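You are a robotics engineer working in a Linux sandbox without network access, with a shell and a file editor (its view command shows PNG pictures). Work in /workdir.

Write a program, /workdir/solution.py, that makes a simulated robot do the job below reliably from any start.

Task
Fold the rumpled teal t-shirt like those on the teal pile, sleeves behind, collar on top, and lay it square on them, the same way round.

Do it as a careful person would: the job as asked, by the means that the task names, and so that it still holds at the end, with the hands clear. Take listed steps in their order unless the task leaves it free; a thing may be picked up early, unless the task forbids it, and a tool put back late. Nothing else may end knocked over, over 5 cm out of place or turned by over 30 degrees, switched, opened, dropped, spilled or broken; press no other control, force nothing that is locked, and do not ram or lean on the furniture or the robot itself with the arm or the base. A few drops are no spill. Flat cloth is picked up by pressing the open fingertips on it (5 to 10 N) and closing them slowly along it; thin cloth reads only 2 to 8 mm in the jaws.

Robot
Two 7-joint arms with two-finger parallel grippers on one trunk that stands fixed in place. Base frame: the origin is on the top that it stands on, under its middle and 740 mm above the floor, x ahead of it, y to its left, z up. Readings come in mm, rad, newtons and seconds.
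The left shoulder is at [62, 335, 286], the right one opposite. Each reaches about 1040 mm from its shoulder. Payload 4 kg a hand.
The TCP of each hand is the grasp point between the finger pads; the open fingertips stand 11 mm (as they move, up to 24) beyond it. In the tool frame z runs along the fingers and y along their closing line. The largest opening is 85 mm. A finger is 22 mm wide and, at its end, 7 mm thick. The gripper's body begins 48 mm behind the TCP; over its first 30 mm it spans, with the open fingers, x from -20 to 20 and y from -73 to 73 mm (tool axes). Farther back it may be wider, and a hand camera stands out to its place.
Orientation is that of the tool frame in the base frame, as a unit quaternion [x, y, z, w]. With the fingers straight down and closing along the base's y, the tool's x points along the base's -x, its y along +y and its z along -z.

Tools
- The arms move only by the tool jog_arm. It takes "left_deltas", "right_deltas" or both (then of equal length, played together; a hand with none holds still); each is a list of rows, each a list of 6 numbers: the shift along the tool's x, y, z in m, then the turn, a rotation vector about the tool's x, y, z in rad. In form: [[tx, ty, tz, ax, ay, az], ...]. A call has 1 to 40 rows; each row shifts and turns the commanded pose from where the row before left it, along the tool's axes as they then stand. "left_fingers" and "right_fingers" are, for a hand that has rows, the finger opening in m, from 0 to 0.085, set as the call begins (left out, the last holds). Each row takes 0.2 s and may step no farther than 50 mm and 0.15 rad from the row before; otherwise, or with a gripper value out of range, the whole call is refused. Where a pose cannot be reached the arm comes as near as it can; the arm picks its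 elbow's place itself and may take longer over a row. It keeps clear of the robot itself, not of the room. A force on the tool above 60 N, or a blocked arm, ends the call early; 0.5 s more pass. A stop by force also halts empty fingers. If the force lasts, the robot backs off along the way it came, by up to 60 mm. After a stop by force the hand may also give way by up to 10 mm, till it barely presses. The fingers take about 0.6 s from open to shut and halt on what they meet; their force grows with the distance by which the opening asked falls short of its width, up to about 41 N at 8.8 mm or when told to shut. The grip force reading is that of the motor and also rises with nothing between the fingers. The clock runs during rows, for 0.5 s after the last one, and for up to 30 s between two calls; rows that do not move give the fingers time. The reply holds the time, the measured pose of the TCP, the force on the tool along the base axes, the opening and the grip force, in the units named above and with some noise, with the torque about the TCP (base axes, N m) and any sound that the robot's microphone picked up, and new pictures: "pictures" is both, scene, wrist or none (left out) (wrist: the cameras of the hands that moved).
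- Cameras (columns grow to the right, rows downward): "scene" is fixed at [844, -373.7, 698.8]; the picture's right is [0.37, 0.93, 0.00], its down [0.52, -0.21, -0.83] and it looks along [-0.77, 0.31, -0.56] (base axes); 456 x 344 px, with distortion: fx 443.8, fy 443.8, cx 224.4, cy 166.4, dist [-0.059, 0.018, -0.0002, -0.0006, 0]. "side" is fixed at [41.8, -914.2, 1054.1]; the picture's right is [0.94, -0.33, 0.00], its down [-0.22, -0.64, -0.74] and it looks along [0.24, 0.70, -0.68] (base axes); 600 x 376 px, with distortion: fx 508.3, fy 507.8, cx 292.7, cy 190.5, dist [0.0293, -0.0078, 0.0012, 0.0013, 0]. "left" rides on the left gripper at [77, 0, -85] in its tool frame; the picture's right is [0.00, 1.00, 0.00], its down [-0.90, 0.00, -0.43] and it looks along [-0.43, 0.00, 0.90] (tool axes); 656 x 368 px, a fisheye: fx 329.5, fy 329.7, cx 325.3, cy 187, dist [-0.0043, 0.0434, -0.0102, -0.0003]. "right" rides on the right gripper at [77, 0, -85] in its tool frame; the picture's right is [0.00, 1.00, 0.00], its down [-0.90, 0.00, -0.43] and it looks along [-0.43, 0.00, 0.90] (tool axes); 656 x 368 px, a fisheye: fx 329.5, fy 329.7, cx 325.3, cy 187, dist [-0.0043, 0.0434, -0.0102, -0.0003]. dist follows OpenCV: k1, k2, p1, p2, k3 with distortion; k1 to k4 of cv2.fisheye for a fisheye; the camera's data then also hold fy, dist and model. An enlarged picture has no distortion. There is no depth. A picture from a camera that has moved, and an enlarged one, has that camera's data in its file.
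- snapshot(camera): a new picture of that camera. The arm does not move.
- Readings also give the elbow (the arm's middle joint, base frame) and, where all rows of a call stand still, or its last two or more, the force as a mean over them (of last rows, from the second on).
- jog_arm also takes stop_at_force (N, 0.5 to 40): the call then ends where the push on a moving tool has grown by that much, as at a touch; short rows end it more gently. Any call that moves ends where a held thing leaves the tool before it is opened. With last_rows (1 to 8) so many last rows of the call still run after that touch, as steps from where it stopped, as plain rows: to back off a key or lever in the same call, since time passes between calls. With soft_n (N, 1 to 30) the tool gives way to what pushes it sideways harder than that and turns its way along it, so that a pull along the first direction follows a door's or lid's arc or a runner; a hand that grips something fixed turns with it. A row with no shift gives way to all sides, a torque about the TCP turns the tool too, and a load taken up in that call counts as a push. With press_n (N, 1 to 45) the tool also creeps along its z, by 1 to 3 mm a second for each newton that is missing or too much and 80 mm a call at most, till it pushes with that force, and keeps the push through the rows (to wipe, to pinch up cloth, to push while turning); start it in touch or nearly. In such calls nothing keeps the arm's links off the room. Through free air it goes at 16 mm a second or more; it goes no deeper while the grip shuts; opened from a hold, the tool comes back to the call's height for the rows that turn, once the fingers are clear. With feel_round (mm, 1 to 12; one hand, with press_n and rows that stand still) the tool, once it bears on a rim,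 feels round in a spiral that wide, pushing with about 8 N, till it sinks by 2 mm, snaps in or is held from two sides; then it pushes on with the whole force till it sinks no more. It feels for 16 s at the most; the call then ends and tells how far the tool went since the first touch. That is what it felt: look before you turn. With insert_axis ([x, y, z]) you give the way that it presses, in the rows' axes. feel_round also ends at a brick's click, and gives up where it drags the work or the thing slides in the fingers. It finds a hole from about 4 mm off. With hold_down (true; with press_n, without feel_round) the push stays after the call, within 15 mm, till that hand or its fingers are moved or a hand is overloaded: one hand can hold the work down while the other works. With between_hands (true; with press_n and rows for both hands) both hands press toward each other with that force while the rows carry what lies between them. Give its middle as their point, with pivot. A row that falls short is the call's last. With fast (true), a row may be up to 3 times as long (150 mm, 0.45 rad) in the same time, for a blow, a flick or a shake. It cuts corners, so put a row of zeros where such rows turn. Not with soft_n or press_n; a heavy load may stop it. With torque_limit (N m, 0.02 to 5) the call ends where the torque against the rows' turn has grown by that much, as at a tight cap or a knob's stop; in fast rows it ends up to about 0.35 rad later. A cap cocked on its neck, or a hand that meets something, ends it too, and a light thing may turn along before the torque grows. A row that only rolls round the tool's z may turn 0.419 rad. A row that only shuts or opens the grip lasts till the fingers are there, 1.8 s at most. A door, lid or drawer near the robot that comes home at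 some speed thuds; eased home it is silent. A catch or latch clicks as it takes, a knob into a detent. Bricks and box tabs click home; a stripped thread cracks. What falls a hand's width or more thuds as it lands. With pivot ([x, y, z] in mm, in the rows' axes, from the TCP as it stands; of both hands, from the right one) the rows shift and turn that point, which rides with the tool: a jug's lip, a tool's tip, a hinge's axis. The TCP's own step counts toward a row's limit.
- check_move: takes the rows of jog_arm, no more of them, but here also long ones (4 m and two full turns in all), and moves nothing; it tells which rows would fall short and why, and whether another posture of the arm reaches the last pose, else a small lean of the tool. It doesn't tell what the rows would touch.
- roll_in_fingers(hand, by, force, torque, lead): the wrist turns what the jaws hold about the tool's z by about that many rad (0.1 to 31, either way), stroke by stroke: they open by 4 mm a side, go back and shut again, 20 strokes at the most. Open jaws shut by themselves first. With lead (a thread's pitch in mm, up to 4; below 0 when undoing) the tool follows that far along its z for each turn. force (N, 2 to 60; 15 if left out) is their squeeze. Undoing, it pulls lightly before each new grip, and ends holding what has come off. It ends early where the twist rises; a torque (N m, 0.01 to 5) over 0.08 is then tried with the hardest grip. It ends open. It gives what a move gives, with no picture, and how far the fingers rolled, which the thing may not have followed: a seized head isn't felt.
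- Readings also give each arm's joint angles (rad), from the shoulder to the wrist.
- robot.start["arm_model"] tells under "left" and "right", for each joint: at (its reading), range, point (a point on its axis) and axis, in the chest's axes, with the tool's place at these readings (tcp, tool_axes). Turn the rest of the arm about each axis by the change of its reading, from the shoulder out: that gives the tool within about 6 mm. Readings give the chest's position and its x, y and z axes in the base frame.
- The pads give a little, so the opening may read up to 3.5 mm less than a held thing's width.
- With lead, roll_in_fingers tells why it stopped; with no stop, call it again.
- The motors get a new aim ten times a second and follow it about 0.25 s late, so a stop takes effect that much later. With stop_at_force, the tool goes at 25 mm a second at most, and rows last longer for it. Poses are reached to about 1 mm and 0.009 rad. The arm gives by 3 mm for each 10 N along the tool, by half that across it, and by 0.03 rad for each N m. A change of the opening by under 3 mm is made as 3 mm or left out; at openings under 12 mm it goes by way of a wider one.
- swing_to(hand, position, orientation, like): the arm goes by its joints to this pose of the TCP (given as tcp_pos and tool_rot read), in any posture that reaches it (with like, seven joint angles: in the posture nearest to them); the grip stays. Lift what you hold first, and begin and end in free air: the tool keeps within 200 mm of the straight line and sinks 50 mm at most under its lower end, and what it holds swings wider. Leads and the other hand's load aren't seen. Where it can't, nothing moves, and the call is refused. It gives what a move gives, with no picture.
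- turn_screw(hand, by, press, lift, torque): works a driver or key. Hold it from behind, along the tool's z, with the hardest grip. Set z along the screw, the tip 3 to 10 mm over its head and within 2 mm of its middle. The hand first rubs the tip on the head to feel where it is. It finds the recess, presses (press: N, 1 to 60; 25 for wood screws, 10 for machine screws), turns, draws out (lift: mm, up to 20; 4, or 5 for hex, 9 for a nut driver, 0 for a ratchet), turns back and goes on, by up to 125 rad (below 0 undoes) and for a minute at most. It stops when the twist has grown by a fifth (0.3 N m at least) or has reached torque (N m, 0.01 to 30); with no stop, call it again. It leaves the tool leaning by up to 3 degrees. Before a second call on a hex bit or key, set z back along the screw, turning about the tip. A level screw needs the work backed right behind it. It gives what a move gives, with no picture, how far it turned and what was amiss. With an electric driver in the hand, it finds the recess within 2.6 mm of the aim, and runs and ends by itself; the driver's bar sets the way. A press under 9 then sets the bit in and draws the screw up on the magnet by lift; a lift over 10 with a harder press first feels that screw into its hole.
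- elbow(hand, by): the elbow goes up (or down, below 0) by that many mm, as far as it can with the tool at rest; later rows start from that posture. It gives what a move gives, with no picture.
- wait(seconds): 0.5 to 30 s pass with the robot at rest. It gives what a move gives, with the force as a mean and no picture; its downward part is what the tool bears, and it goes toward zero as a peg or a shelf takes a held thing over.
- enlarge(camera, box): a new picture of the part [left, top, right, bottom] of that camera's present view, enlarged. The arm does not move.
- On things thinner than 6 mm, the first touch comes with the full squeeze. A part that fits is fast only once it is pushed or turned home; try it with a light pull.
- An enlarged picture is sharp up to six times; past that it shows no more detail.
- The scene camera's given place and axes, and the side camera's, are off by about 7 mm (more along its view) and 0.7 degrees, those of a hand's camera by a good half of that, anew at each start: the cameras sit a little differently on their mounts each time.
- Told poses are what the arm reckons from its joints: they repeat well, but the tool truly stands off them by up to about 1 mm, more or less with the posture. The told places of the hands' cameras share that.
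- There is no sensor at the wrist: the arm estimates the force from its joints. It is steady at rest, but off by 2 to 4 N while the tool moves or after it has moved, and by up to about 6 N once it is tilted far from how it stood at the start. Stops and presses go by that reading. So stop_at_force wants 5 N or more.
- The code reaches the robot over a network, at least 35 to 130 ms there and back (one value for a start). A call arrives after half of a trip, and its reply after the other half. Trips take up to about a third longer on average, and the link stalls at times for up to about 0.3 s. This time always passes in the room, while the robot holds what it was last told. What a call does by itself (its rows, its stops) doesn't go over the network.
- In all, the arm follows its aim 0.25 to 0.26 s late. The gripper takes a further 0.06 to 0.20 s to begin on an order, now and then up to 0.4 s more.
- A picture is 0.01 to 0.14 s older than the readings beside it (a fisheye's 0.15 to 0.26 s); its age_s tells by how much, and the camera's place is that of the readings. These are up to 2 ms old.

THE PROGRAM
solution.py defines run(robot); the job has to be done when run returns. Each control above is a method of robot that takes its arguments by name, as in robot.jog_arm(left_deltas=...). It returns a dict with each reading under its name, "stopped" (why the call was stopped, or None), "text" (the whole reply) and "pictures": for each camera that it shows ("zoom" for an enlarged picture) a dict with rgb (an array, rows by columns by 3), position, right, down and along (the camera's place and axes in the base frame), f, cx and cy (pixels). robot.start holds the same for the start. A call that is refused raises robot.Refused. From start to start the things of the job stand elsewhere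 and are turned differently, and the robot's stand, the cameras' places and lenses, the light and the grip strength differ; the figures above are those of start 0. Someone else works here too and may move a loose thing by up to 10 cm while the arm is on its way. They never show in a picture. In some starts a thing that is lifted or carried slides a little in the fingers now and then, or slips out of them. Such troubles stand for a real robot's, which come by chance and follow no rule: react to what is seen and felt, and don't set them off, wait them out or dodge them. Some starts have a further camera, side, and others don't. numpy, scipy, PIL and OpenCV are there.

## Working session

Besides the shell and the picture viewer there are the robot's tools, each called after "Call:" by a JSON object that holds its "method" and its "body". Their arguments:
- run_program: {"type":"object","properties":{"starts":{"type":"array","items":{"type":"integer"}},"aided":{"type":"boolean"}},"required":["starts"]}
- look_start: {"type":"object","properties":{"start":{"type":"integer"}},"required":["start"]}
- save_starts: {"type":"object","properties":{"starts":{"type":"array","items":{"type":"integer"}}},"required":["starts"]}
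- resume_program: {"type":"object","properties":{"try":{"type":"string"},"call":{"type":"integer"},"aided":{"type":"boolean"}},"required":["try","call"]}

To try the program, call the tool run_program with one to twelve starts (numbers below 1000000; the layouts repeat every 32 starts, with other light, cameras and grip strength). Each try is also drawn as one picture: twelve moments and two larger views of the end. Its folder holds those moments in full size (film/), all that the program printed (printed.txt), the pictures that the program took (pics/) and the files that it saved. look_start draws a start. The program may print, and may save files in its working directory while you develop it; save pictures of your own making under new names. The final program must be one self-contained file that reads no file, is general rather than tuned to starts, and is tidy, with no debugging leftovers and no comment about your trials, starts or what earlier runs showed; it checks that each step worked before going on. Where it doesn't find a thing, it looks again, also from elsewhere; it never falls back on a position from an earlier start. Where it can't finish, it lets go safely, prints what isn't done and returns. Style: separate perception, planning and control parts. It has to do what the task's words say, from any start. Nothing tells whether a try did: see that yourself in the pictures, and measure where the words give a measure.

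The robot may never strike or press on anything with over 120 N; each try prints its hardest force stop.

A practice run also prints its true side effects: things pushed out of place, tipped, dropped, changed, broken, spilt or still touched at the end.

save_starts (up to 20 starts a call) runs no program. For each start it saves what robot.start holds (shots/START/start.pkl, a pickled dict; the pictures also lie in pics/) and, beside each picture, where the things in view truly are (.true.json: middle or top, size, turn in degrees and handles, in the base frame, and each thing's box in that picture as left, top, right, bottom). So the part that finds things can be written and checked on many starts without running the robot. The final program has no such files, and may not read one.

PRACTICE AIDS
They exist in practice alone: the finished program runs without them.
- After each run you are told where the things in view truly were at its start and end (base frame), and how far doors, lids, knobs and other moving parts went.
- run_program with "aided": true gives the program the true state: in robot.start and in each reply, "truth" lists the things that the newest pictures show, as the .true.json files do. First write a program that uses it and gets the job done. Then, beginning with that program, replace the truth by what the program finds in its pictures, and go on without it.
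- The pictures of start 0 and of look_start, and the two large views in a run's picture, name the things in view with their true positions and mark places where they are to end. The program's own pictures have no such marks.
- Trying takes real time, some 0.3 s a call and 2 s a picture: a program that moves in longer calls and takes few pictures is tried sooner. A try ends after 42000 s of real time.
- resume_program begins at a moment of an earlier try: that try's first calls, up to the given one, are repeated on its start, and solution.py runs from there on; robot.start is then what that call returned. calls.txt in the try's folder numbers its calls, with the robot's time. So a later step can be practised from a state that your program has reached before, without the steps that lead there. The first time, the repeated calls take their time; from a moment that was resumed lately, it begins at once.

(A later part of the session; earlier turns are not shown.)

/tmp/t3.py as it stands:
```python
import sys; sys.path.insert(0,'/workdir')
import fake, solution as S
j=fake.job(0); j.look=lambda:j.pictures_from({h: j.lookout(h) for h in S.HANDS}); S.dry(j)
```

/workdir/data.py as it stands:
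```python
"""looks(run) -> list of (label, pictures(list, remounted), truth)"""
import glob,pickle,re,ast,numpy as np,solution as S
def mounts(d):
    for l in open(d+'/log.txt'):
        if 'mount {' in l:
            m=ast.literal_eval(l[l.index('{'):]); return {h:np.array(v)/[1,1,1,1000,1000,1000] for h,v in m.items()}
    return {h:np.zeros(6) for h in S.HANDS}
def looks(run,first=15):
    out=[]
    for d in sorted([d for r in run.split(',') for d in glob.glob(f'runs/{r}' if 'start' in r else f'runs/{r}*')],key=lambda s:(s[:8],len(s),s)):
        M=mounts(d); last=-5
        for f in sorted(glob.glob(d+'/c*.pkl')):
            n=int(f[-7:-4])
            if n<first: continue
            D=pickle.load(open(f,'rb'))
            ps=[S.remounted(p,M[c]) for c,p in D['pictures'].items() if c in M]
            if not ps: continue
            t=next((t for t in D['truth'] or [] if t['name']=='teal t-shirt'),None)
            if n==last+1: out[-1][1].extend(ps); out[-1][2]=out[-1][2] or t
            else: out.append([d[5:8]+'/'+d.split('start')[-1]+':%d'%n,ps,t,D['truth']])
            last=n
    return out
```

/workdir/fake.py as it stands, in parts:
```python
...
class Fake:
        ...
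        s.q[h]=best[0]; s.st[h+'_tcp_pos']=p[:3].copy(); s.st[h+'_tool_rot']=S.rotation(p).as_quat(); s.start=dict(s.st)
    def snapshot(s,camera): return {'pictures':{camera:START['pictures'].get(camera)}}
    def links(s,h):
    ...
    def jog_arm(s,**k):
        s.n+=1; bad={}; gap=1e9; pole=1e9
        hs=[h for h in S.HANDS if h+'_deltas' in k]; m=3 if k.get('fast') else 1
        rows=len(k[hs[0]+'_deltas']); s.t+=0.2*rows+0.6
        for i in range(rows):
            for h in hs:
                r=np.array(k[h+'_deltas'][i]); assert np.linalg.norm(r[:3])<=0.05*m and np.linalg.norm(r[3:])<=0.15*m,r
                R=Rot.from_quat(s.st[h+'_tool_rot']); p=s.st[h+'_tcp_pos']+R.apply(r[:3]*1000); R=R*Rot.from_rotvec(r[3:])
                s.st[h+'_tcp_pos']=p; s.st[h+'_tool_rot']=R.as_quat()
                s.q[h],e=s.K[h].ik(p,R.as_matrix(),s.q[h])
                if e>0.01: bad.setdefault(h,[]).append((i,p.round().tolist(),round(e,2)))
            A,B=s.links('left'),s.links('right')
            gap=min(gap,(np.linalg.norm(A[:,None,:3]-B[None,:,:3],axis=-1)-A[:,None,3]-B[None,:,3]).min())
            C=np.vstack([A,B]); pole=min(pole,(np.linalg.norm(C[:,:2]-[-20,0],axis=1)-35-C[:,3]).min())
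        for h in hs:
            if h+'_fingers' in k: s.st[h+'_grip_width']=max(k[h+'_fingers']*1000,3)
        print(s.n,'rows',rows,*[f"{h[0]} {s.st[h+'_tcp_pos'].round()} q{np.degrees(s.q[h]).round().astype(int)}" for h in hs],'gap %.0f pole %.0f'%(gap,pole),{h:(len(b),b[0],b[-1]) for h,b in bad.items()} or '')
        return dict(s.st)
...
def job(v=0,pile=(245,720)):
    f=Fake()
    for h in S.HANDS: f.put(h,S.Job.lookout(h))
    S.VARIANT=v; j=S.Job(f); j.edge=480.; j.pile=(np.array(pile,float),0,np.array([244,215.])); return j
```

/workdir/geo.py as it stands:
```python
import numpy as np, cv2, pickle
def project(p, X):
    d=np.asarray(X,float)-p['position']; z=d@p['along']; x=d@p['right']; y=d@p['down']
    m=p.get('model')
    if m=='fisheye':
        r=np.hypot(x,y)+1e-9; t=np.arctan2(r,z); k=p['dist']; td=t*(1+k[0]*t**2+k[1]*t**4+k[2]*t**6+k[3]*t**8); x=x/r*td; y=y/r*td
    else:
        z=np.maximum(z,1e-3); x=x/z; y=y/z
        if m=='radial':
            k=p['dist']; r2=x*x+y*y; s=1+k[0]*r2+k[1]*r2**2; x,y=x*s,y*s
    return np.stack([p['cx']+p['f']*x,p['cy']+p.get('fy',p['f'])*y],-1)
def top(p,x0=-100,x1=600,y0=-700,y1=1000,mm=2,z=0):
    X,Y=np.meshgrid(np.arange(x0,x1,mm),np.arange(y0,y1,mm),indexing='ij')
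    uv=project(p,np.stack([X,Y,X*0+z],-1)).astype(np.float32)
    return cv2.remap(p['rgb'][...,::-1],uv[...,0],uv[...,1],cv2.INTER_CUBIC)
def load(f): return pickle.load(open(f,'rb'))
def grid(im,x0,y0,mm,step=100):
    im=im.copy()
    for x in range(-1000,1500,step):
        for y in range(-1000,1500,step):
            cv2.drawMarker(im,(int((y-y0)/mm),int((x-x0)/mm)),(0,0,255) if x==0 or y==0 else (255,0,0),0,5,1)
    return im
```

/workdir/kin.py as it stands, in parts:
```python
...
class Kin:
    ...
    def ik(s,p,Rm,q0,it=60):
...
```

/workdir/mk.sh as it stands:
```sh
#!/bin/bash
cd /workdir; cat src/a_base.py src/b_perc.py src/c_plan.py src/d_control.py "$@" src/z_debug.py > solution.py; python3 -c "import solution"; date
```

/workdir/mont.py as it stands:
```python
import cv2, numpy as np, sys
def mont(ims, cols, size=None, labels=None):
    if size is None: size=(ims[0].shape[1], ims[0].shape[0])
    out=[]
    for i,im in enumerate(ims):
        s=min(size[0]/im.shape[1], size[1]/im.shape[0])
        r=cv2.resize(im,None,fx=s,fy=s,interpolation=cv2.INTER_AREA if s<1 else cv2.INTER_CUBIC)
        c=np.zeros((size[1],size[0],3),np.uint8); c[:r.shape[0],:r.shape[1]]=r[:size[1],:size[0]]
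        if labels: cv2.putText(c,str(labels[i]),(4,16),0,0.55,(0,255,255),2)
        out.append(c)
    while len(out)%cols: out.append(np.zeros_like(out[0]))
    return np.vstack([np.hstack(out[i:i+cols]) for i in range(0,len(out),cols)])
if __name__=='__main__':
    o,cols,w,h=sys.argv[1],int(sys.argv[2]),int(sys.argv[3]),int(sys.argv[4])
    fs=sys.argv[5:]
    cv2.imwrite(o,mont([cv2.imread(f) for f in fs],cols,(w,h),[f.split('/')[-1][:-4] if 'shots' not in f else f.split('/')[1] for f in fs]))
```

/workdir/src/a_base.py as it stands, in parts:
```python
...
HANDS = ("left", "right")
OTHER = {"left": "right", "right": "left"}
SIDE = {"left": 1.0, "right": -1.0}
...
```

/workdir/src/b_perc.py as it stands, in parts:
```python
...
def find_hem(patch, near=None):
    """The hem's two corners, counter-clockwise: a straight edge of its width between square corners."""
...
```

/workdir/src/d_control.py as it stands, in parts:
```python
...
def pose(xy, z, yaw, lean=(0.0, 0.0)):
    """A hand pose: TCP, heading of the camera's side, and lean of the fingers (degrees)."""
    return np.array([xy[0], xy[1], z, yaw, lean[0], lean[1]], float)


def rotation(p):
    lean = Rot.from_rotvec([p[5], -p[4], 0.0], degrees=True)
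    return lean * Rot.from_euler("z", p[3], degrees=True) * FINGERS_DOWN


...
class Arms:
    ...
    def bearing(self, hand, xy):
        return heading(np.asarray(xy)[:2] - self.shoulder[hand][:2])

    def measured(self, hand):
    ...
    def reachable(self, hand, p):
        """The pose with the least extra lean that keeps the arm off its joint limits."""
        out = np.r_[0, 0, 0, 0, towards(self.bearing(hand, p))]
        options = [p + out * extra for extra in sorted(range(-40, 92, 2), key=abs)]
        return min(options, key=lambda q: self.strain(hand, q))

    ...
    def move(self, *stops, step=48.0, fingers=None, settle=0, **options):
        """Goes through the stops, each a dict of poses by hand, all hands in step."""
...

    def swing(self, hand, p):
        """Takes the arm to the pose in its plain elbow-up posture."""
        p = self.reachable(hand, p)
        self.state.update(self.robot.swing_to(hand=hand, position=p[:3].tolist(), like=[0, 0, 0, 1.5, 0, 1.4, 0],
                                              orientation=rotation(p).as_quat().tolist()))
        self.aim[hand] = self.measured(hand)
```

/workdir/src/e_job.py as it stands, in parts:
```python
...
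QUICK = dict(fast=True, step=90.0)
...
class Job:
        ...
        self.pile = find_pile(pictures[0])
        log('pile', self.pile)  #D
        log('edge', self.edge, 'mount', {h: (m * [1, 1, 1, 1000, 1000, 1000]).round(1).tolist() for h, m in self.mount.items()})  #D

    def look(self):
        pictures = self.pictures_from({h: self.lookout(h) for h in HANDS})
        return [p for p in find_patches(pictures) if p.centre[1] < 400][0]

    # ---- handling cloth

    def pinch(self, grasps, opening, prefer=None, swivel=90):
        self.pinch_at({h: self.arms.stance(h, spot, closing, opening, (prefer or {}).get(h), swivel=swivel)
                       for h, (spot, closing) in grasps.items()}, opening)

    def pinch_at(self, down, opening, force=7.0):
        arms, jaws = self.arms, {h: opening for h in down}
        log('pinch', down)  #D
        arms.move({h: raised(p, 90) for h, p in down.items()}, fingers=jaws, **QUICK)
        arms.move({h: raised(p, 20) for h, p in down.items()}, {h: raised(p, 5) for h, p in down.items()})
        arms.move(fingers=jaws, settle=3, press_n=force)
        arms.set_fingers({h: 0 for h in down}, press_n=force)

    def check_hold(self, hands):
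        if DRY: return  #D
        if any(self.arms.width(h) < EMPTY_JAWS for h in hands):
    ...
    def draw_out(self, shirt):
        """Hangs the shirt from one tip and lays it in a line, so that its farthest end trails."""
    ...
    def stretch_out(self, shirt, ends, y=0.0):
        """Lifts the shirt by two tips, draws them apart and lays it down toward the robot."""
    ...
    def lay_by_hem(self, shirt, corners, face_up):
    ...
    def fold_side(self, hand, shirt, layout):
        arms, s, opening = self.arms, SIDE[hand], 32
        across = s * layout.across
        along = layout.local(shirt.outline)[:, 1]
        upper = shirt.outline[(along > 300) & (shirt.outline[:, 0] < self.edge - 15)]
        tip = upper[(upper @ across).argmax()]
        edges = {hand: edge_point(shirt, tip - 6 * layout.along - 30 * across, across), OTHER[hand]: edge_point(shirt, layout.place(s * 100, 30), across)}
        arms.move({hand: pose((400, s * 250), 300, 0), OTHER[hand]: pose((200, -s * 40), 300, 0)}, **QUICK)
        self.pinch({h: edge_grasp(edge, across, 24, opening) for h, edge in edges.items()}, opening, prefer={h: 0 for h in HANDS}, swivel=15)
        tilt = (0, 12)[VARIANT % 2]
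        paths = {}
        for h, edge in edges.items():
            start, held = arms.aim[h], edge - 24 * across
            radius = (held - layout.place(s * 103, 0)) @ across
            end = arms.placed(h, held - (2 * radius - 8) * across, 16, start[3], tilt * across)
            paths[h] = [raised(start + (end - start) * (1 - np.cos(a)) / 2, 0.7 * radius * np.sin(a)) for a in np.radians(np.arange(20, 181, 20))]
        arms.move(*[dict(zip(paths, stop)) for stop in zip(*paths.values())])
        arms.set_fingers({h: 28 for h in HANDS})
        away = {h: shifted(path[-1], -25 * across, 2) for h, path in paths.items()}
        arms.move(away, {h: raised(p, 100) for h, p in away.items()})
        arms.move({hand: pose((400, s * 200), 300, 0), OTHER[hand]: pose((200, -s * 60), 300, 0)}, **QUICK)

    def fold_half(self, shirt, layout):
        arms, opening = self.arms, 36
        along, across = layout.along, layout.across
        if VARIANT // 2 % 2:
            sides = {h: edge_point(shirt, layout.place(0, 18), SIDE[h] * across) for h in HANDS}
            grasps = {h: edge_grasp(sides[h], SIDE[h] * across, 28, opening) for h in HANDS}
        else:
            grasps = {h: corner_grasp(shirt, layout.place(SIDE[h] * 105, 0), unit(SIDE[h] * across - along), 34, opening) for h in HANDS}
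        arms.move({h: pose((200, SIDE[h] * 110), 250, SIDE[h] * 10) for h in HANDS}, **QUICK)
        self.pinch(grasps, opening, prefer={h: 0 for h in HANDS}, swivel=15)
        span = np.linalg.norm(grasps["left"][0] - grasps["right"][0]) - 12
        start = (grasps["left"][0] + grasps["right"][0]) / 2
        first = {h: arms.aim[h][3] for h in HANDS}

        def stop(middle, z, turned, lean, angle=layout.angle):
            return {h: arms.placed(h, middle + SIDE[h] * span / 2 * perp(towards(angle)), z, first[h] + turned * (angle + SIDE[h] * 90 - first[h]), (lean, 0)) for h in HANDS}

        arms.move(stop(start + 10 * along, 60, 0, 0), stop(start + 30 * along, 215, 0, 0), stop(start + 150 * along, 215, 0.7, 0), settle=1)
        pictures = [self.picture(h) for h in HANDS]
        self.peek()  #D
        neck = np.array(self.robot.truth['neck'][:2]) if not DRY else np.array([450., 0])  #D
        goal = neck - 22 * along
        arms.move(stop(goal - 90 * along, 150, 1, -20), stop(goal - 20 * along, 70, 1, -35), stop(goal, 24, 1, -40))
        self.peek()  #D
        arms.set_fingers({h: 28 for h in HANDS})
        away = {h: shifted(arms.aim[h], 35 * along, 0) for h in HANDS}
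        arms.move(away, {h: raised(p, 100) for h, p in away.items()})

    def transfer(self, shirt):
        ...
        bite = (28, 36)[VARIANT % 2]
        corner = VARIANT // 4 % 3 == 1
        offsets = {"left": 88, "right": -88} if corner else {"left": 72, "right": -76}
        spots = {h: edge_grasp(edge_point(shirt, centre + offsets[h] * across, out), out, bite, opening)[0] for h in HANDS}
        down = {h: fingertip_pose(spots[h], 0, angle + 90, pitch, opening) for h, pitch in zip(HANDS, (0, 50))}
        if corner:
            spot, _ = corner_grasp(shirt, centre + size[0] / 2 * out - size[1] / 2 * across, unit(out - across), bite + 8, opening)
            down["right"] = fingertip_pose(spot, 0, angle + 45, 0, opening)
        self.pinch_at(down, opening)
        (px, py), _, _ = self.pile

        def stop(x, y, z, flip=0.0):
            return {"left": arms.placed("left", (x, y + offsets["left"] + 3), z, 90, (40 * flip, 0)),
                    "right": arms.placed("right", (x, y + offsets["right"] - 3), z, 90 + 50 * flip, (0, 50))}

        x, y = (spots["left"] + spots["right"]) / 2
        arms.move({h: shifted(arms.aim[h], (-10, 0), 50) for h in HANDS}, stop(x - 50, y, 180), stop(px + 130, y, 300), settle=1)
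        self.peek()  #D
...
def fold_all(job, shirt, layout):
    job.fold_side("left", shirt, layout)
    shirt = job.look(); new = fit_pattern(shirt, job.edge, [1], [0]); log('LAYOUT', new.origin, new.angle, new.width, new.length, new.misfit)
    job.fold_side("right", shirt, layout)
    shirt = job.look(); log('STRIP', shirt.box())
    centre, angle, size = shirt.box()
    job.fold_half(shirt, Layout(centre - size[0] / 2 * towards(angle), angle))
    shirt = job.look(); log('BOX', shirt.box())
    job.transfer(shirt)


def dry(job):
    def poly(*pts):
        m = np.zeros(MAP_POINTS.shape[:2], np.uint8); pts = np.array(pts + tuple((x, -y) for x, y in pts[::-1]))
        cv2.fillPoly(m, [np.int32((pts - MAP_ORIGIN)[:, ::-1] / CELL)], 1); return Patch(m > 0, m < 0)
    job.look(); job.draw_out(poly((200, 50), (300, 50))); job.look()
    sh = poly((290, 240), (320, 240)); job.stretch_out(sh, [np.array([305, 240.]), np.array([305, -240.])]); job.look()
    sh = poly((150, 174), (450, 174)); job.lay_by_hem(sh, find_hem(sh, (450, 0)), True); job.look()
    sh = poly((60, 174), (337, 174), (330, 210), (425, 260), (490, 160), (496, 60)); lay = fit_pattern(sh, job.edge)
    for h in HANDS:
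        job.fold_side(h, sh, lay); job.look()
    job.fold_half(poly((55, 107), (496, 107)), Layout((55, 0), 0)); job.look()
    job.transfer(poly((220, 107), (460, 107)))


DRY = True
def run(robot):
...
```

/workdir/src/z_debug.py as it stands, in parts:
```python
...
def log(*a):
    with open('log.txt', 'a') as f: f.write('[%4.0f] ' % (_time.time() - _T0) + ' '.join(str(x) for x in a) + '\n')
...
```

```bash
cd /workdir; python3 - <<'E'
s=open('src/d_control.py').read()
a=s.index("    def swing(self, hand, p):")
s=s[:a]+'''    def swing(self, hand, p):
        """Takes the arm to the pose in its plain elbow-up posture."""
        p = self.reachable(hand, p)
        plain = [-SIDE[hand] * np.radians(self.bearing(hand, p)), 0.2, 0.0, 1.5, 0.0, 1.4, 0.0]
        self.state.update(self.robot.swing_to(hand=hand, position=p[:3].tolist(), like=plain,
                                              orientation=rotation(p).as_quat().tolist()))
        self.aim[hand] = self.measured(hand)

    def wound_up(self, hand):
        """Whether the upper arm has rolled so far that a joint's end may get in the way."""
        return abs(self.state[hand + "_joint angles"][2]) > np.radians(45)

'''
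open('src/d_control.py','w').write(s)
s=open('src/e_job.py').read()
s=s.replace('''    # ---- handling cloth
''','''    # ---- handling cloth

    def get_ready(self):
        """Brings both arms forward in their plain posture."""
        ready = {h: pose((440, SIDE[h] * 200), 320, 0) for h in HANDS}
        self.arms.move(ready, **QUICK)
        for hand in filter(self.arms.wound_up, HANDS):
            self.arms.swing(hand, ready[hand])
''')
s=s.replace('''        arms.move({hand: pose((400, s * 250), 300, 0), OTHER[hand]: pose((200, -s * 40), 300, 0)}, **QUICK)
''','''        self.get_ready()
        arms.move({hand: pose((420, s * 250), 300, 0), OTHER[hand]: pose((220, 0), 280, 0)}, **QUICK)
''')
s=s.replace('''        arms.move({h: pose((200, SIDE[h] * 110), 250, SIDE[h] * 10) for h in HANDS}, **QUICK)
''','''        self.get_ready()
        arms.move({h: pose((200, SIDE[h] * 110), 180, SIDE[h] * 10, (-15, 0)) for h in HANDS}, **QUICK)
''')
s=s.replace('''        self.pinch_at(down, opening)
        (px, py)''','''        self.get_ready()
        self.pinch_at(down, opening)
        (px, py)''')
s=s.replace('''    job.look(); job.draw_out(poly((200, 50), (300, 50))); job.look()
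    sh = poly((290, 240), (320, 240)); job.stretch_out(sh, [np.array([305, 240.]), np.array([305, -240.])]); job.look()
    sh = poly((150, 174), (450, 174)); job.lay_by_hem(sh, find_hem(sh, (450, 0)), True); job.look()
''','''    job.look()
''')
open('src/e_job.py','w').write(s)
f=open('fake.py').read()
f=f.replace("    def snapshot(","""    def swing_to(s,hand,position,orientation,like):
        s.q[hand],_=s.K[hand].ik(np.array(position),Rot.from_quat(orientation).as_matrix(),like,200); s.st[hand+'_tcp_pos']=np.array(position); s.st[hand+'_tool_rot']=np.array(orientation); s.st[hand+'_joint angles']=s.q[hand]; return dict(s.st)
    def snapshot(""").replace("        for h in hs:\n            if h+'_fingers'","        for h in hs:\n            s.st[h+'_joint angles']=s.q[h]\n            if h+'_fingers'")
open('fake.py','w').write(f)
E
./mk.sh src/e_job.py; python3 /tmp/t3.py 2>&1 | cut -c1-230 | tail -3
```

```text
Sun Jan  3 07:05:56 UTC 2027
44 rows 4 l [110. 795. 156.] q[-83  44  40  97 -60  85  57] r [129. 622. 152.] q[ 81  76  -1  23 -28  33  77] gap 15 pole 57 
45 rows 7 l [110. 795. 256.] q[-82  35  43  90 -55  93  46] r [245. 552. 265.] q[ 77  59  10  39 -34  37  33] gap 28 pole 64 
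46 rows 8 l [215. 720. 380.] q[-55  12  32  83 -21  86  87] r [275. 460. 150.] q[ 44  66 -48  80 -34 -11  80] gap 91 pole 88 
```

Call:
{"method": "run_program", "body": {"starts": [1,2], "aided": true}}

```text
start 1: the program ran to its end; ended at 136 s after 79 calls; force stops 0; side effects: none; picture: runs/013_start1/film.png
truly, at the start (base frame, mm): teal t-shirt middle [268.0, -201.0, 33.0], its own corners (two of the hem, then the upper outer ends) [[305.0, -166.0, 35.0], [308.0, -191.0, 1.0], [250.0, -237.0, 1.0], [278.0, -81.0, 11.0]], the middle of its top edge [209.0, -177.0, 2.0], 17% lying open
truly, at the end (base frame, mm): teal t-shirt middle [268.0, -201.0, 33.0], its own corners (two of the hem, then the upper outer ends) [[305.0, -166.0, 35.0], [308.0, -191.0, 1.0], [250.0, -237.0, 1.0], [278.0, -81.0, 11.0]], the middle of its top edge [209.0, -177.0, 2.0], 17% lying open; folded teal t-shirt middle [245.0, 517.0, 52.0], turned 90.0 degrees; folded teal t-shirt middle [240.0, 522.0, 31.0], turned 91.0 degrees; folded teal t-shirt middle [237.0, 518.0, 10.0], turned 89.0 degrees

start 2: the program ran to its end; ended at 130 s after 79 calls; force stops 0; side effects: none; picture: runs/013_start2/film.png
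truly, at the start (base frame, mm): teal t-shirt middle [246.0, -10.0, 33.0], its own corners (two of the hem, then the upper outer ends) [[266.0, 37.0, 35.0], [279.0, 16.0, 1.0], [245.0, -51.0, 1.0], [206.0, 103.0, 11.0]], the middle of its top edge [183.0, -13.0, 2.0], 17% lying open
truly, at the end (base frame, mm): teal t-shirt middle [246.0, -10.0, 33.0], its own corners (two of the hem, then the upper outer ends) [[266.0, 37.0, 35.0], [279.0, 16.0, 1.0], [245.0, -51.0, 1.0], [206.0, 103.0, 11.0]], the middle of its top edge [183.0, -13.0, 2.0], 17% lying open; folded teal t-shirt middle [245.0, 717.0, 52.0], turned 90.0 degrees; folded teal t-shirt middle [240.0, 722.0, 31.0], turned 91.0 degrees; folded teal t-shirt middle [237.0, 718.0, 10.0], turned 89.0 degrees
```

```bash
cd /workdir; cat > lg.sh <<'E'
#!/bin/bash
# lg.sh RUNDIR first last : compact log
grep -v TRUE runs/$1/log.txt | awk -v a=$2 -v b=${3:-9999} '{ if (match($0,/#[0-9]+ /)) n=substr($0,RSTART+1,RLENGTH-2)+0; if (n>=a && n<=b) print }' | sed 's/ jog_arm//; s/^\[ *[0-9]*\] *//' | cut -c1-250
E
chmod +x lg.sh; for s in 1 2; do echo == $s; ./lg.sh 013_start$s 18 | sed 's/ F\[[^]]*\]//g' | awk '{ if ($0 ~ /NOTE/ || $0 !~ /w3[1-9]\.|w40\.|w2[68]\./) print }' | tail -$((s==1?40:12)); done
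```

```text
== 1
#18 t=36.2 | l [440,200,319] w85.3 q[-23,23,-60,88,19,81,-39] e[201,398,677] | r [440,-200,322] w85.3 q[52,15,43,90,-10,79,-8] e[134,-247,692] 
#19 swing_to t=40.0 | l [440,200,320] w85.3 q[24,13,6,89,-1,78,-17] e[148,297,696] | r [439,-199,321] w85.3 q[52,15,43,90,-10,79,-8] e[134,-247,692] 
#20 t=42.3 | l [420,250,300] w85.3 q[19,9,8,98,-1,73,-11] e[126,313,701] | r [222,0,282] w85.3 q[88,10,29,101,-5,70,-58] e[69,-253,699] 
pinch {'left': array([416.5, 249.4,  23.1,   0. ,   0. ,   0. ]), 'right': array([ 89.1, 168. ,  23.1,   0. ,   0. ,   0. ])}
#24 t=48.6 | l [417,250,135] w0.0 q[18,21,7,116,-4,42,-9] e[208,288,677] | r [90,168,137] w0.0 q[100,36,22,91,-15,56,-74] e[23,-83,624] 
#25 t=51.7 | l [417,-25,135] w0.0 q[53,42,7,79,3,68,-49] e[232,108,599] | r [95,58,137] w0.0 q[80,20,9,122,-34,35,-44] e[90,-187,680] 
#29 t=58.8 | l [246,150,550] w85.3 q[43,-13,-12,75,12,103,-51] e[-9,400,695] | r [246,-150,551] w85.3 q[85,-14,13,76,22,107,-64] e[56,-431,694] 
#32 t=62.0 | l [440,200,321] w85.3 q[28,13,12,89,-3,78,-16] e[146,291,696] | r [440,-200,321] w85.3 q[59,17,55,90,-14,80,-3] e[132,-224,687] 
#33 swing_to t=64.9 | l [440,200,321] w85.3 q[28,13,12,89,-3,78,-16] e[146,291,696] | r [440,-200,320] w85.3 q[26,13,10,89,-2,78,-16] e[148,-293,696] 
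#34 t=67.2 | l [222,0,282] w85.3 q[58,10,-7,100,1,69,-65] e[103,271,700] | r [420,-250,299] w85.3 q[22,9,11,98,-2,73,-10] e[124,-310,701] 
pinch {'right': array([ 416.6, -249.5,   23.1,    0. ,    0. ,    0. ]), 'left': array([  89.1, -167. ,   23.1,    0. ,    0. ,    0. ])}
#38 t=73.0 | l [90,-168,136] w0.0 q[82,36,-7,90,5,54,-91] e[100,89,629] | r [417,-248,134] w0.0 q[20,21,10,117,-5,42,-7] e[207,-281,677] 
#39 t=76.1 | l [96,-59,137] w0.0 q[56,22,-22,121,-12,30,-66] e[153,204,676] | r [417,25,136] w0.0 q[54,42,8,79,3,68,-49] e[230,-107,599] 
#43 t=82.7 | l [246,150,551] w85.3 q[42,-13,-13,75,12,104,-50] e[-9,399,695] | r [244,-151,549] w85.3 q[41,-14,-14,76,12,103,-50] e[-14,-401,694] 
#46 t=84.5 | l [440,200,321] w85.3 q[27,13,11,89,-3,78,-16] e[148,291,696] | r [440,-200,320] w85.3 q[26,13,10,89,-2,78,-16] e[149,-292,695] 
#47 t=86.7 | l [201,108,181] w85.3 q[44,12,-1,122,-12,57,-47] e[125,274,698] | r [202,-109,179] w85.3 q[46,12,2,122,-13,57,-47] e[123,-272,698] 
pinch {'left': array([ 75.9,  99.5,  22.6,  30. , -41.6, -24. ]), 'right': array([  76.1, -101.7,   22.6,  -30. ,  -41.6,   24. ])}
#51 t=92.3 | l [76,99,136] w0.0 q[17,29,-21,140,-42,46,-29] e[257,276,654] | r [77,-100,133] w0.0 q[17,30,-20,140,-42,46,-28] e[260,-274,652] 
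#52 t=97.0 | l [218,87,239] w0.0 q[65,2,9,118,-1,60,-128] e[72,317,706] | r [217,-90,238] w0.0 q[67,2,11,119,0,59,-128] e[71,-319,706] 
#56 t=100.6 | l [444,89,137] w0.0 q[30,57,17,61,-25,103,-102] e[370,160,514] | r [444,-88,136] w0.0 q[31,57,19,61,-26,103,-101] e[368,-154,512] 
#60 t=107.2 | l [246,150,551] w85.3 q[46,-13,-11,75,13,104,-52] e[-4,403,695] | r [244,-151,550] w85.3 q[48,-14,-10,76,13,103,-53] e[-3,-408,695] 
#63 t=109.4 | l [440,200,320] w85.3 q[30,13,14,89,-3,78,-15] e[146,287,695] | r [440,-200,320] w85.3 q[32,13,17,90,-4,78,-15] e[144,-285,696] 
pinch {'left': array([446. ,  71. ,  22.3,  90. ,   0. ,   0. ]), 'right': array([446. , -87.9,  22. ,  90. ,   0. ,  50. ])}
#67 t=116.5 | l [447,71,136] w0.0 q[63,38,47,98,-32,58,-94] e[184,98,614] | r [447,-87,135] w0.0 q[-38,57,-62,116,-5,21,90] e[332,-553,517] 
#68 t=119.2 | l [374,71,325] w0.0 q[81,18,58,89,-16,81,-112] e[90,196,684] | r [374,-99,315] w0.0 q[-60,36,-87,117,-16,42,80] e[169,-544,632] 
#70 t=123.8 | l [374,595,323] w0.0 q[7,23,69,89,-21,84,-27] e[228,320,672] | r [374,424,316] w0.0 q[46,48,-30,57,-4,34,35] e[280,-108,568] 
#72 t=127.8 | l [145,594,104] w0.0 q[-84,36,41,137,-63,67,87] e[80,579,624] | r [167,425,101] w0.0 q[46,67,-47,82,23,3,63] e[333,-59,457] 
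#77 t=135.5 | l [214,519,380] w85.3 q[-46,-17,15,108,-9,81,62] e[-27,248,689] | r [274,262,150] w85.3 q[27,52,-44,117,15,-29,32] e[357,-187,548] 
== 2
#52 t=92.7 | l [223,92,240] w0.0 q[78,2,23,118,-1,60,-116] e[69,315,706] | r [224,-94,238] w0.0 q[79,2,24,119,-1,60,-117] e[69,-317,706] 
#56 t=95.5 | l [442,93,136] w0.0 q[35,58,29,62,-31,105,-96] e[359,130,505] | r [444,-92,135] w0.0 q[35,58,29,62,-31,105,-96] e[359,-131,504] 
#58 t=96.7 | l [442,93,136] w27.9 q[35,58,29,62,-31,105,-96] e[359,130,505] | r [444,-93,135] w27.9 q[35,58,29,62,-31,105,-96] e[360,-131,504] 
#59 t=98.2 | l [478,93,235] w27.9 q[32,49,30,57,-32,110,-98] e[333,165,560] | r [478,-93,236] w27.9 q[33,49,31,57,-32,110,-98] e[331,-162,560] 
#60 t=100.6 | l [246,151,552] w85.1 q[60,-13,-1,75,16,105,-56] e[18,414,696] | r [244,-149,550] w85.1 q[62,-13,-2,76,17,105,-57] e[19,-417,696] 
#63 t=102.3 | l [440,200,320] w85.1 q[42,14,31,90,-7,79,-11] e[142,264,693] | r [439,-200,320] w85.1 q[44,14,33,90,-8,78,-11] e[138,-263,694] 
pinch {'left': array([454. ,  71. ,  22.3,  90. ,   0. ,   0. ]), 'right': array([454. , -87.9,  22. ,  90. ,   0. ,  50. ])}
#67 t=108.7 | l [453,71,135] w0.0 q[67,41,54,97,-38,62,-90] e[180,75,598] | r [454,-88,135] w0.0 q[-36,55,-57,115,-17,23,101] e[331,-535,533] 
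#68 t=111.4 | l [375,72,324] w0.0 q[86,21,67,89,-20,83,-108] e[81,172,676] | r [375,-100,316] w0.0 q[-60,29,-80,117,-27,46,92] e[150,-505,658] 
#70 t=117.2 | l [375,791,324] w0.0 q[-32,42,59,55,-35,98,-13] e[299,490,593] | r [374,616,304] w0.0 q[60,73,-33,27,-11,12,50] e[264,15,413] 
#72 t=121.4 | l [145,792,106] w0.0 q[-79,48,40,101,-67,80,62] e[115,642,563] | r [163,620,97] w0.0 q[78,81,-17,22,6,29,63] e[149,75,357] 
#77 t=130.0 | l [216,717,381] w85.1 q[-52,12,34,83,-21,86,87] e[109,404,697] | r [276,457,148] w85.1 q[48,62,-39,80,-5,-9,44] e[314,-62,488] 
```

```bash
cd /workdir; sed -i 's/^DRY = True/DRY = False/' src/e_job.py; ./mk.sh src/e_job.py; cp -r src old/src_014
```

```text
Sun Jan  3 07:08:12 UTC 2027
```

Call:
{"method": "run_program", "body": {"starts": [0,1,2,3,4,5,6,7,8,9,10,11], "aided": true}}

```text
start 0: the program ran to its end; ended at 210 s after 114 calls; force stops 0; side effects: none; picture: runs/014_start0/film.png
truly, at the start (base frame, mm): teal t-shirt middle [222.0, -108.0, 33.0], its own corners (two of the hem, then the upper outer ends) [[233.0, -58.0, 35.0], [249.0, -77.0, 1.0], [227.0, -148.0, 1.0], [163.0, -3.0, 11.0]], the middle of its top edge [160.0, -121.0, 2.0], 17% lying open
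truly, at the end (base frame, mm): teal t-shirt middle [337.0, 400.0, 25.0], its own corners (two of the hem, then the upper outer ends) [[164.0, 534.0, 82.0], [404.0, 488.0, 23.0], [393.0, 320.0, 22.0], [336.0, 327.0, 2.0]], the middle of its top edge [413.0, 222.0, 2.0], 34% lying open; folded teal t-shirt middle [244.0, 617.0, 52.0], turned 90.0 degrees; folded teal t-shirt middle [240.0, 622.0, 31.0], turned 91.0 degrees; folded teal t-shirt middle [237.0, 618.0, 10.0], turned 89.0 degrees

start 1: the program ran to its end; ended at 213 s after 114 calls; force stops 0; side effects: none; picture: runs/014_start1/film.png
truly, at the start (base frame, mm): teal t-shirt middle [268.0, -201.0, 33.0], its own corners (two of the hem, then the upper outer ends) [[305.0, -166.0, 35.0], [308.0, -191.0, 1.0], [250.0, -237.0, 1.0], [278.0, -81.0, 11.0]], the middle of its top edge [209.0, -177.0, 2.0], 17% lying open
truly, at the end (base frame, mm): teal t-shirt middle [352.0, 468.0, 39.0], its own corners (two of the hem, then the upper outer ends) [[256.0, 436.0, 91.0], [192.0, 590.0, 83.0], [455.0, 440.0, 8.0], [393.0, 370.0, 5.0]], the middle of its top edge [478.0, 358.0, 2.0], 43% lying open; folded teal t-shirt middle [245.0, 517.0, 52.0], turned 90.0 degrees; folded teal t-shirt middle [240.0, 522.0, 31.0], turned 91.0 degrees; folded teal t-shirt middle [237.0, 518.0, 10.0], turned 89.0 degrees

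start 2: the program ran to its end; ended at 197 s after 114 calls; force stops 0; side effects: none; picture: runs/014_start2/film.png
truly, at the start (base frame, mm): teal t-shirt middle [246.0, -10.0, 33.0], its own corners (two of the hem, then the upper outer ends) [[266.0, 37.0, 35.0], [279.0, 16.0, 1.0], [245.0, -51.0, 1.0], [206.0, 103.0, 11.0]], the middle of its top edge [183.0, -13.0, 2.0], 17% lying open
truly, at the end (base frame, mm): teal t-shirt middle [324.0, 655.0, 46.0], its own corners (two of the hem, then the upper outer ends) [[170.0, 634.0, 74.0], [210.0, 771.0, 79.0], [350.0, 607.0, 25.0], [405.0, 613.0, 18.0]], the middle of its top edge [410.0, 551.0, 2.0], 40% lying open; folded teal t-shirt middle [245.0, 717.0, 52.0], turned 90.0 degrees; folded teal t-shirt middle [240.0, 722.0, 31.0], turned 91.0 degrees; folded teal t-shirt middle [237.0, 718.0, 10.0], turned 89.0 degrees

start 3: the program ran to its end; ended at 228 s after 115 calls; force stops 0; side effects: none; picture: runs/014_start3/film.png
truly, at the start (base frame, mm): teal t-shirt middle [266.0, -59.0, 33.0], its own corners (two of the hem, then the upper outer ends) [[281.0, -9.0, 35.0], [296.0, -29.0, 1.0], [269.0, -99.0, 1.0], [214.0, 49.0, 11.0]], the middle of its top edge [204.0, -68.0, 2.0], 17% lying open
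truly, at the end (base frame, mm): teal t-shirt middle [290.0, 567.0, 59.0], its own corners (two of the hem, then the upper outer ends) [[350.0, 397.0, 10.0], [272.0, 445.0, 12.0], [291.0, 624.0, 82.0], [244.0, 570.0, 63.0]], the middle of its top edge [181.0, 635.0, 75.0], 35% lying open; folded teal t-shirt middle [244.0, 617.0, 52.0], turned 90.0 degrees; folded teal t-shirt middle [240.0, 622.0, 31.0], turned 91.0 degrees; folded teal t-shirt middle [237.0, 618.0, 10.0], turned 89.0 degrees

start 4: the program ran to its end; ended at 264 s after 136 calls; force stops 0; side effects: none; picture: runs/014_start4/film.png
truly, at the start (base frame, mm): teal t-shirt middle [229.0, -99.0, 33.0], its own corners (two of the hem, then the upper outer ends) [[269.0, -66.0, 35.0], [270.0, -91.0, 1.0], [209.0, -134.0, 1.0], [247.0, 20.0, 11.0]], the middle of its top edge [172.0, -71.0, 2.0], 18% lying open
truly, at the end (base frame, mm): teal t-shirt middle [379.0, 440.0, 21.0], its own corners (two of the hem, then the upper outer ends) [[194.0, 562.0, 73.0], [431.0, 541.0, 13.0], [468.0, 451.0, 22.0], [492.0, 373.0, 15.0]], the middle of its top edge [496.0, 399.0, -66.0], 29% lying open; folded teal t-shirt middle [245.0, 617.0, 52.0], turned 90.0 degrees; folded teal t-shirt middle [240.0, 622.0, 31.0], turned 91.0 degrees; folded teal t-shirt middle [237.0, 618.0, 10.0], turned 89.0 degrees

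start 5: the program ran to its end; ended at 215 s after 113 calls; force stops 0; side effects: none; picture: runs/014_start5/film.png
truly, at the start (base frame, mm): teal t-shirt middle [323.0, -72.0, 33.0], its own corners (two of the hem, then the upper outer ends) [[339.0, -23.0, 35.0], [353.0, -43.0, 1.0], [325.0, -112.0, 1.0], [274.0, 38.0, 11.0]], the middle of its top edge [260.0, -79.0, 2.0], 18% lying open
truly, at the end (base frame, mm): teal t-shirt middle [329.0, 583.0, 49.0], its own corners (two of the hem, then the upper outer ends) [[217.0, 602.0, 75.0], [253.0, 697.0, 79.0], [391.0, 561.0, 17.0], [415.0, 548.0, 7.0]], the middle of its top edge [447.0, 511.0, 2.0], 38% lying open; folded teal t-shirt middle [245.0, 617.0, 52.0], turned 90.0 degrees; folded teal t-shirt middle [240.0, 622.0, 31.0], turned 91.0 degrees; folded teal t-shirt middle [237.0, 618.0, 10.0], turned 89.0 degrees

start 6: the program ran to its end; ended at 201 s after 113 calls; force stops 0; side effects: none; picture: runs/014_start6/film.png
truly, at the start (base frame, mm): teal t-shirt middle [307.0, -50.0, 33.0], its own corners (two of the hem, then the upper outer ends) [[332.0, -5.0, 35.0], [342.0, -28.0, 1.0], [300.0, -90.0, 1.0], [281.0, 67.0, 11.0]], the middle of its top edge [244.0, -44.0, 2.0], 17% lying open
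truly, at the end (base frame, mm): teal t-shirt middle [366.0, 579.0, 37.0], its own corners (two of the hem, then the upper outer ends) [[194.0, 560.0, 70.0], [228.0, 724.0, 65.0], [431.0, 541.0, 11.0], [401.0, 475.0, 5.0]], the middle of its top edge [494.0, 484.0, -14.0], 47% lying open; folded teal t-shirt middle [245.0, 617.0, 52.0], turned 90.0 degrees; folded teal t-shirt middle [240.0, 622.0, 31.0], turned 91.0 degrees; folded teal t-shirt middle [237.0, 618.0, 10.0], turned 89.0 degrees

start 7: the program crashed; ended at 180 s after 96 calls; force stops 0; side effects: club tee is still touched; picture: runs/014_start7/film.png
truly, at the start (base frame, mm): teal t-shirt middle [270.0, -49.0, 33.0], its own corners (two of the hem, then the upper outer ends) [[289.0, -1.0, 35.0], [302.0, -23.0, 1.0], [270.0, -90.0, 1.0], [228.0, 63.0, 11.0]], the middle of its top edge [207.0, -53.0, 2.0], 18% lying open
truly, at the end (base frame, mm): teal t-shirt middle [264.0, 9.0, 8.0], its own corners (two of the hem, then the upper outer ends) [[28.0, -47.0, 45.0], [113.0, 140.0, 10.0], [383.0, 0.0, 12.0], [381.0, 38.0, 22.0]], the middle of its top edge [478.0, 13.0, 2.0], 55% lying open
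Traceback (most recent call last):
  File "solution.py", line 867, in run
    _run(_Spy(robot))
    ~~~~^^^^^^^^^^^^^
  File "solution.py", line 827, in run
    fold_all(job, *found)
    ~~~~~~~~^^^^^^^^^^^^^
  File "solution.py", line 804, in fold_all
    job.transfer(shirt)
    ~~~~~~~~~~~~^^^^^^^
  File "solution.py", line 772, in transfer
    spot, _ = corner_grasp(shirt, centre + size[0] / 2 * out - size[1] / 2 * across, unit(out - across), bite + 8, opening)
              ~~~~~~~~~~~~^^^^^^^^^^^^^^^^^^^^^^^^^^^^^^^^^^^^^^^^^^^^^^^^^^^^^^^^^^^^^^^^^^^^^^^^^^^^^^^^^^^^^^^^^^^^^^^^^
  File "solution.py", line 329, in corner_grasp
    return edge_grasp(near[reach > reach.max() - 2.5].mean(0) + out, out, bite, opening)
                                   ~~~~~~~~~^^
ValueError: zero-size array to reduction operation maximum which has no identity

start 8: the program ran to its end; ended at 214 s after 114 calls; force stops 0; side effects: none; picture: runs/014_start8/film.png
truly, at the start (base frame, mm): teal t-shirt middle [257.0, 18.0, 33.0], its own corners (two of the hem, then the upper outer ends) [[291.0, 57.0, 35.0], [296.0, 32.0, 1.0], [242.0, -20.0, 1.0], [256.0, 138.0, 11.0]], the middle of its top edge [197.0, 37.0, 2.0], 18% lying open
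truly, at the end (base frame, mm): teal t-shirt middle [330.0, 619.0, 48.0], its own corners (two of the hem, then the upper outer ends) [[171.0, 608.0, 75.0], [177.0, 738.0, 66.0], [396.0, 585.0, 6.0], [413.0, 578.0, 19.0]], the middle of its top edge [458.0, 528.0, 2.0], 44% lying open; folded teal t-shirt middle [245.0, 667.0, 52.0], turned 90.0 degrees; folded teal t-shirt middle [240.0, 672.0, 31.0], turned 91.0 degrees; folded teal t-shirt middle [237.0, 668.0, 10.0], turned 89.0 degrees

start 9: the program ran to its end; ended at 275 s after 137 calls; force stops 0; side effects: none; picture: runs/014_start9/film.png
truly, at the start (base frame, mm): teal t-shirt middle [219.0, 62.0, 33.0], its own corners (two of the hem, then the upper outer ends) [[250.0, 104.0, 35.0], [257.0, 80.0, 1.0], [208.0, 23.0, 1.0], [207.0, 182.0, 11.0]], the middle of its top edge [157.0, 75.0, 2.0], 18% lying open
truly, at the end (base frame, mm): teal t-shirt middle [293.0, 704.0, 78.0], its own corners (two of the hem, then the upper outer ends) [[325.0, 625.0, 63.0], [186.0, 839.0, 66.0], [417.0, 720.0, 3.0], [238.0, 705.0, 73.0]], the middle of its top edge [215.0, 620.0, 79.0], 24% lying open; folded teal t-shirt middle [244.0, 717.0, 52.0], turned 90.0 degrees; folded teal t-shirt middle [240.0, 722.0, 31.0], turned 91.0 degrees; folded teal t-shirt middle [237.0, 718.0, 10.0], turned 89.0 degrees

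start 10: the program ran to its end; ended at 211 s after 113 calls; force stops 0; side effects: none; picture: runs/014_start10/film.png
truly, at the start (base frame, mm): teal t-shirt middle [267.0, -173.0, 33.0], its own corners (two of the hem, then the upper outer ends) [[278.0, -123.0, 35.0], [294.0, -141.0, 1.0], [273.0, -213.0, 1.0], [207.0, -69.0, 11.0]], the middle of its top edge [206.0, -187.0, 2.0], 17% lying open
truly, at the end (base frame, mm): teal t-shirt middle [347.0, 439.0, 37.0], its own corners (two of the hem, then the upper outer ends) [[206.0, 445.0, 74.0], [250.0, 572.0, 76.0], [403.0, 383.0, 5.0], [408.0, 408.0, 32.0]], the middle of its top edge [461.0, 324.0, 2.0], 44% lying open; folded teal t-shirt middle [244.0, 517.0, 52.0], turned 90.0 degrees; folded teal t-shirt middle [240.0, 522.0, 31.0], turned 91.0 degrees; folded teal t-shirt middle [237.0, 518.0, 10.0], turned 89.0 degrees

start 11: the program ran to its end; ended at 206 s after 113 calls; force stops 0; side effects: none; picture: runs/014_start11/film.png
truly, at the start (base frame, mm): teal t-shirt middle [249.0, -121.0, 33.0], its own corners (two of the hem, then the upper outer ends) [[269.0, -73.0, 35.0], [282.0, -95.0, 1.0], [247.0, -161.0, 1.0], [211.0, -7.0, 11.0]], the middle of its top edge [186.0, -122.0, 2.0], 17% lying open
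truly, at the end (base frame, mm): teal t-shirt middle [300.0, 608.0, 77.0], its own corners (two of the hem, then the upper outer ends) [[224.0, 563.0, 70.0], [350.0, 515.0, 32.0], [227.0, 655.0, 63.0], [284.0, 590.0, 63.0]], the middle of its top edge [174.0, 601.0, 64.0], 29% lying open; folded teal t-shirt middle [245.0, 617.0, 52.0], turned 90.0 degrees; folded teal t-shirt middle [240.0, 622.0, 31.0], turned 91.0 degrees; folded teal t-shirt middle [237.0, 618.0, 10.0], turned 89.0 degrees
```

```bash
cd /workdir; ./lg.sh 014_start0 86 | sed 's/ e\[[^]]*\]//g; s/ q\[[^]]*\]//g'; ./lk.py 014_start0,014_start1,014_start2,014_start3,014_start4,014_start5 6 2.0 '-6,-4,-2' 10 560 -280 280 5
```

```text
#86 t=170.3 | l [200,100,236] F[0,-2,-1] w5.2 | r [212,-69,237] F[-2,0,0] w3.2 
#90 t=173.0 | l [368,124,39] F[-2,-2,1] w4.8 | r [380,-49,41] F[0,-1,6] w3.2 
#92 t=174.2 | l [368,123,39] F[0,-1,0] w28.0 | r [380,-50,40] F[0,-2,6] w28.4 
#93 t=175.8 | l [402,125,140] F[-4,0,-1] w28.0 | r [415,-46,140] F[-2,-2,1] w28.0 
#94 t=178.2 | l [245,146,548] F[-1,-2,0] w85.2 | r [245,-150,548] F[0,-1,0] w85.2 
BOX (array([315.7,  32.4]), 8.015938758850098, array([258.9, 250. ]))
#97 t=180.9 | l [439,198,319] F[-2,-1,0] w85.2 | r [439,-200,319] F[2,-1,3] w85.2 
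#98 swing_to t=184.3 | l [439,200,320] F[0,0,-1] w85.2 | r [439,-200,319] F[2,-1,3] w85.2 
pinch {'left': array([387.8, 115.2,  22.3,  98. ,  -0. ,   0. ]), 'right': array([434.7, -38.7,  22. ,  98. ,  -7. ,  49.5])}
#99 t=187.0 | l [389,114,112] F[1,0,0] w40.4 | r [435,-38,111] F[-2,0,2] w39.6 
#100 t=189.0 | l [390,113,30] F[0,-3,8] w40.8 | r [434,-39,26] F[-2,1,2] w40.0 
#101 t=190.1 | l [390,113,30] F[0,-2,7] w40.4 | r [434,-38,25] F[-2,-3,8] w40.0 
#102 t=191.9 | l [389,114,28] F[-2,-1,7] w0.0 | r [433,-37,26] F[-3,-1,10] w3.2 
#103 t=194.3 | l [372,119,320] F[1,1,0] w0.0 | r [372,-53,312] F[-2,-1,-1] w3.2 
#105 t=199.1 | l [375,693,322] F[0,0,0] w0.0 | r [376,521,310] F[-2,0,0] w3.2 
#107 t=202.6 | l [146,694,101] F[-2,0,-1] w0.0 | r [165,522,96] F[-1,-2,2] w2.8 
#109 t=203.8 | l [146,694,101] F[-1,0,-1] w26.0 | r [164,522,97] F[-2,-1,1] w26.0 
#110 t=205.2 | l [110,694,154] F[0,-1,0] w26.0 | r [132,522,147] F[-1,0,1] w26.0 
#111 t=207.4 | l [109,693,253] F[0,-1,-1] w26.0 | r [245,450,261] F[-1,1,1] w26.0 
#112 t=209.6 | l [213,618,378] F[1,1,1] w85.2 | r [276,359,146] F[-3,0,2] w85.2 
```

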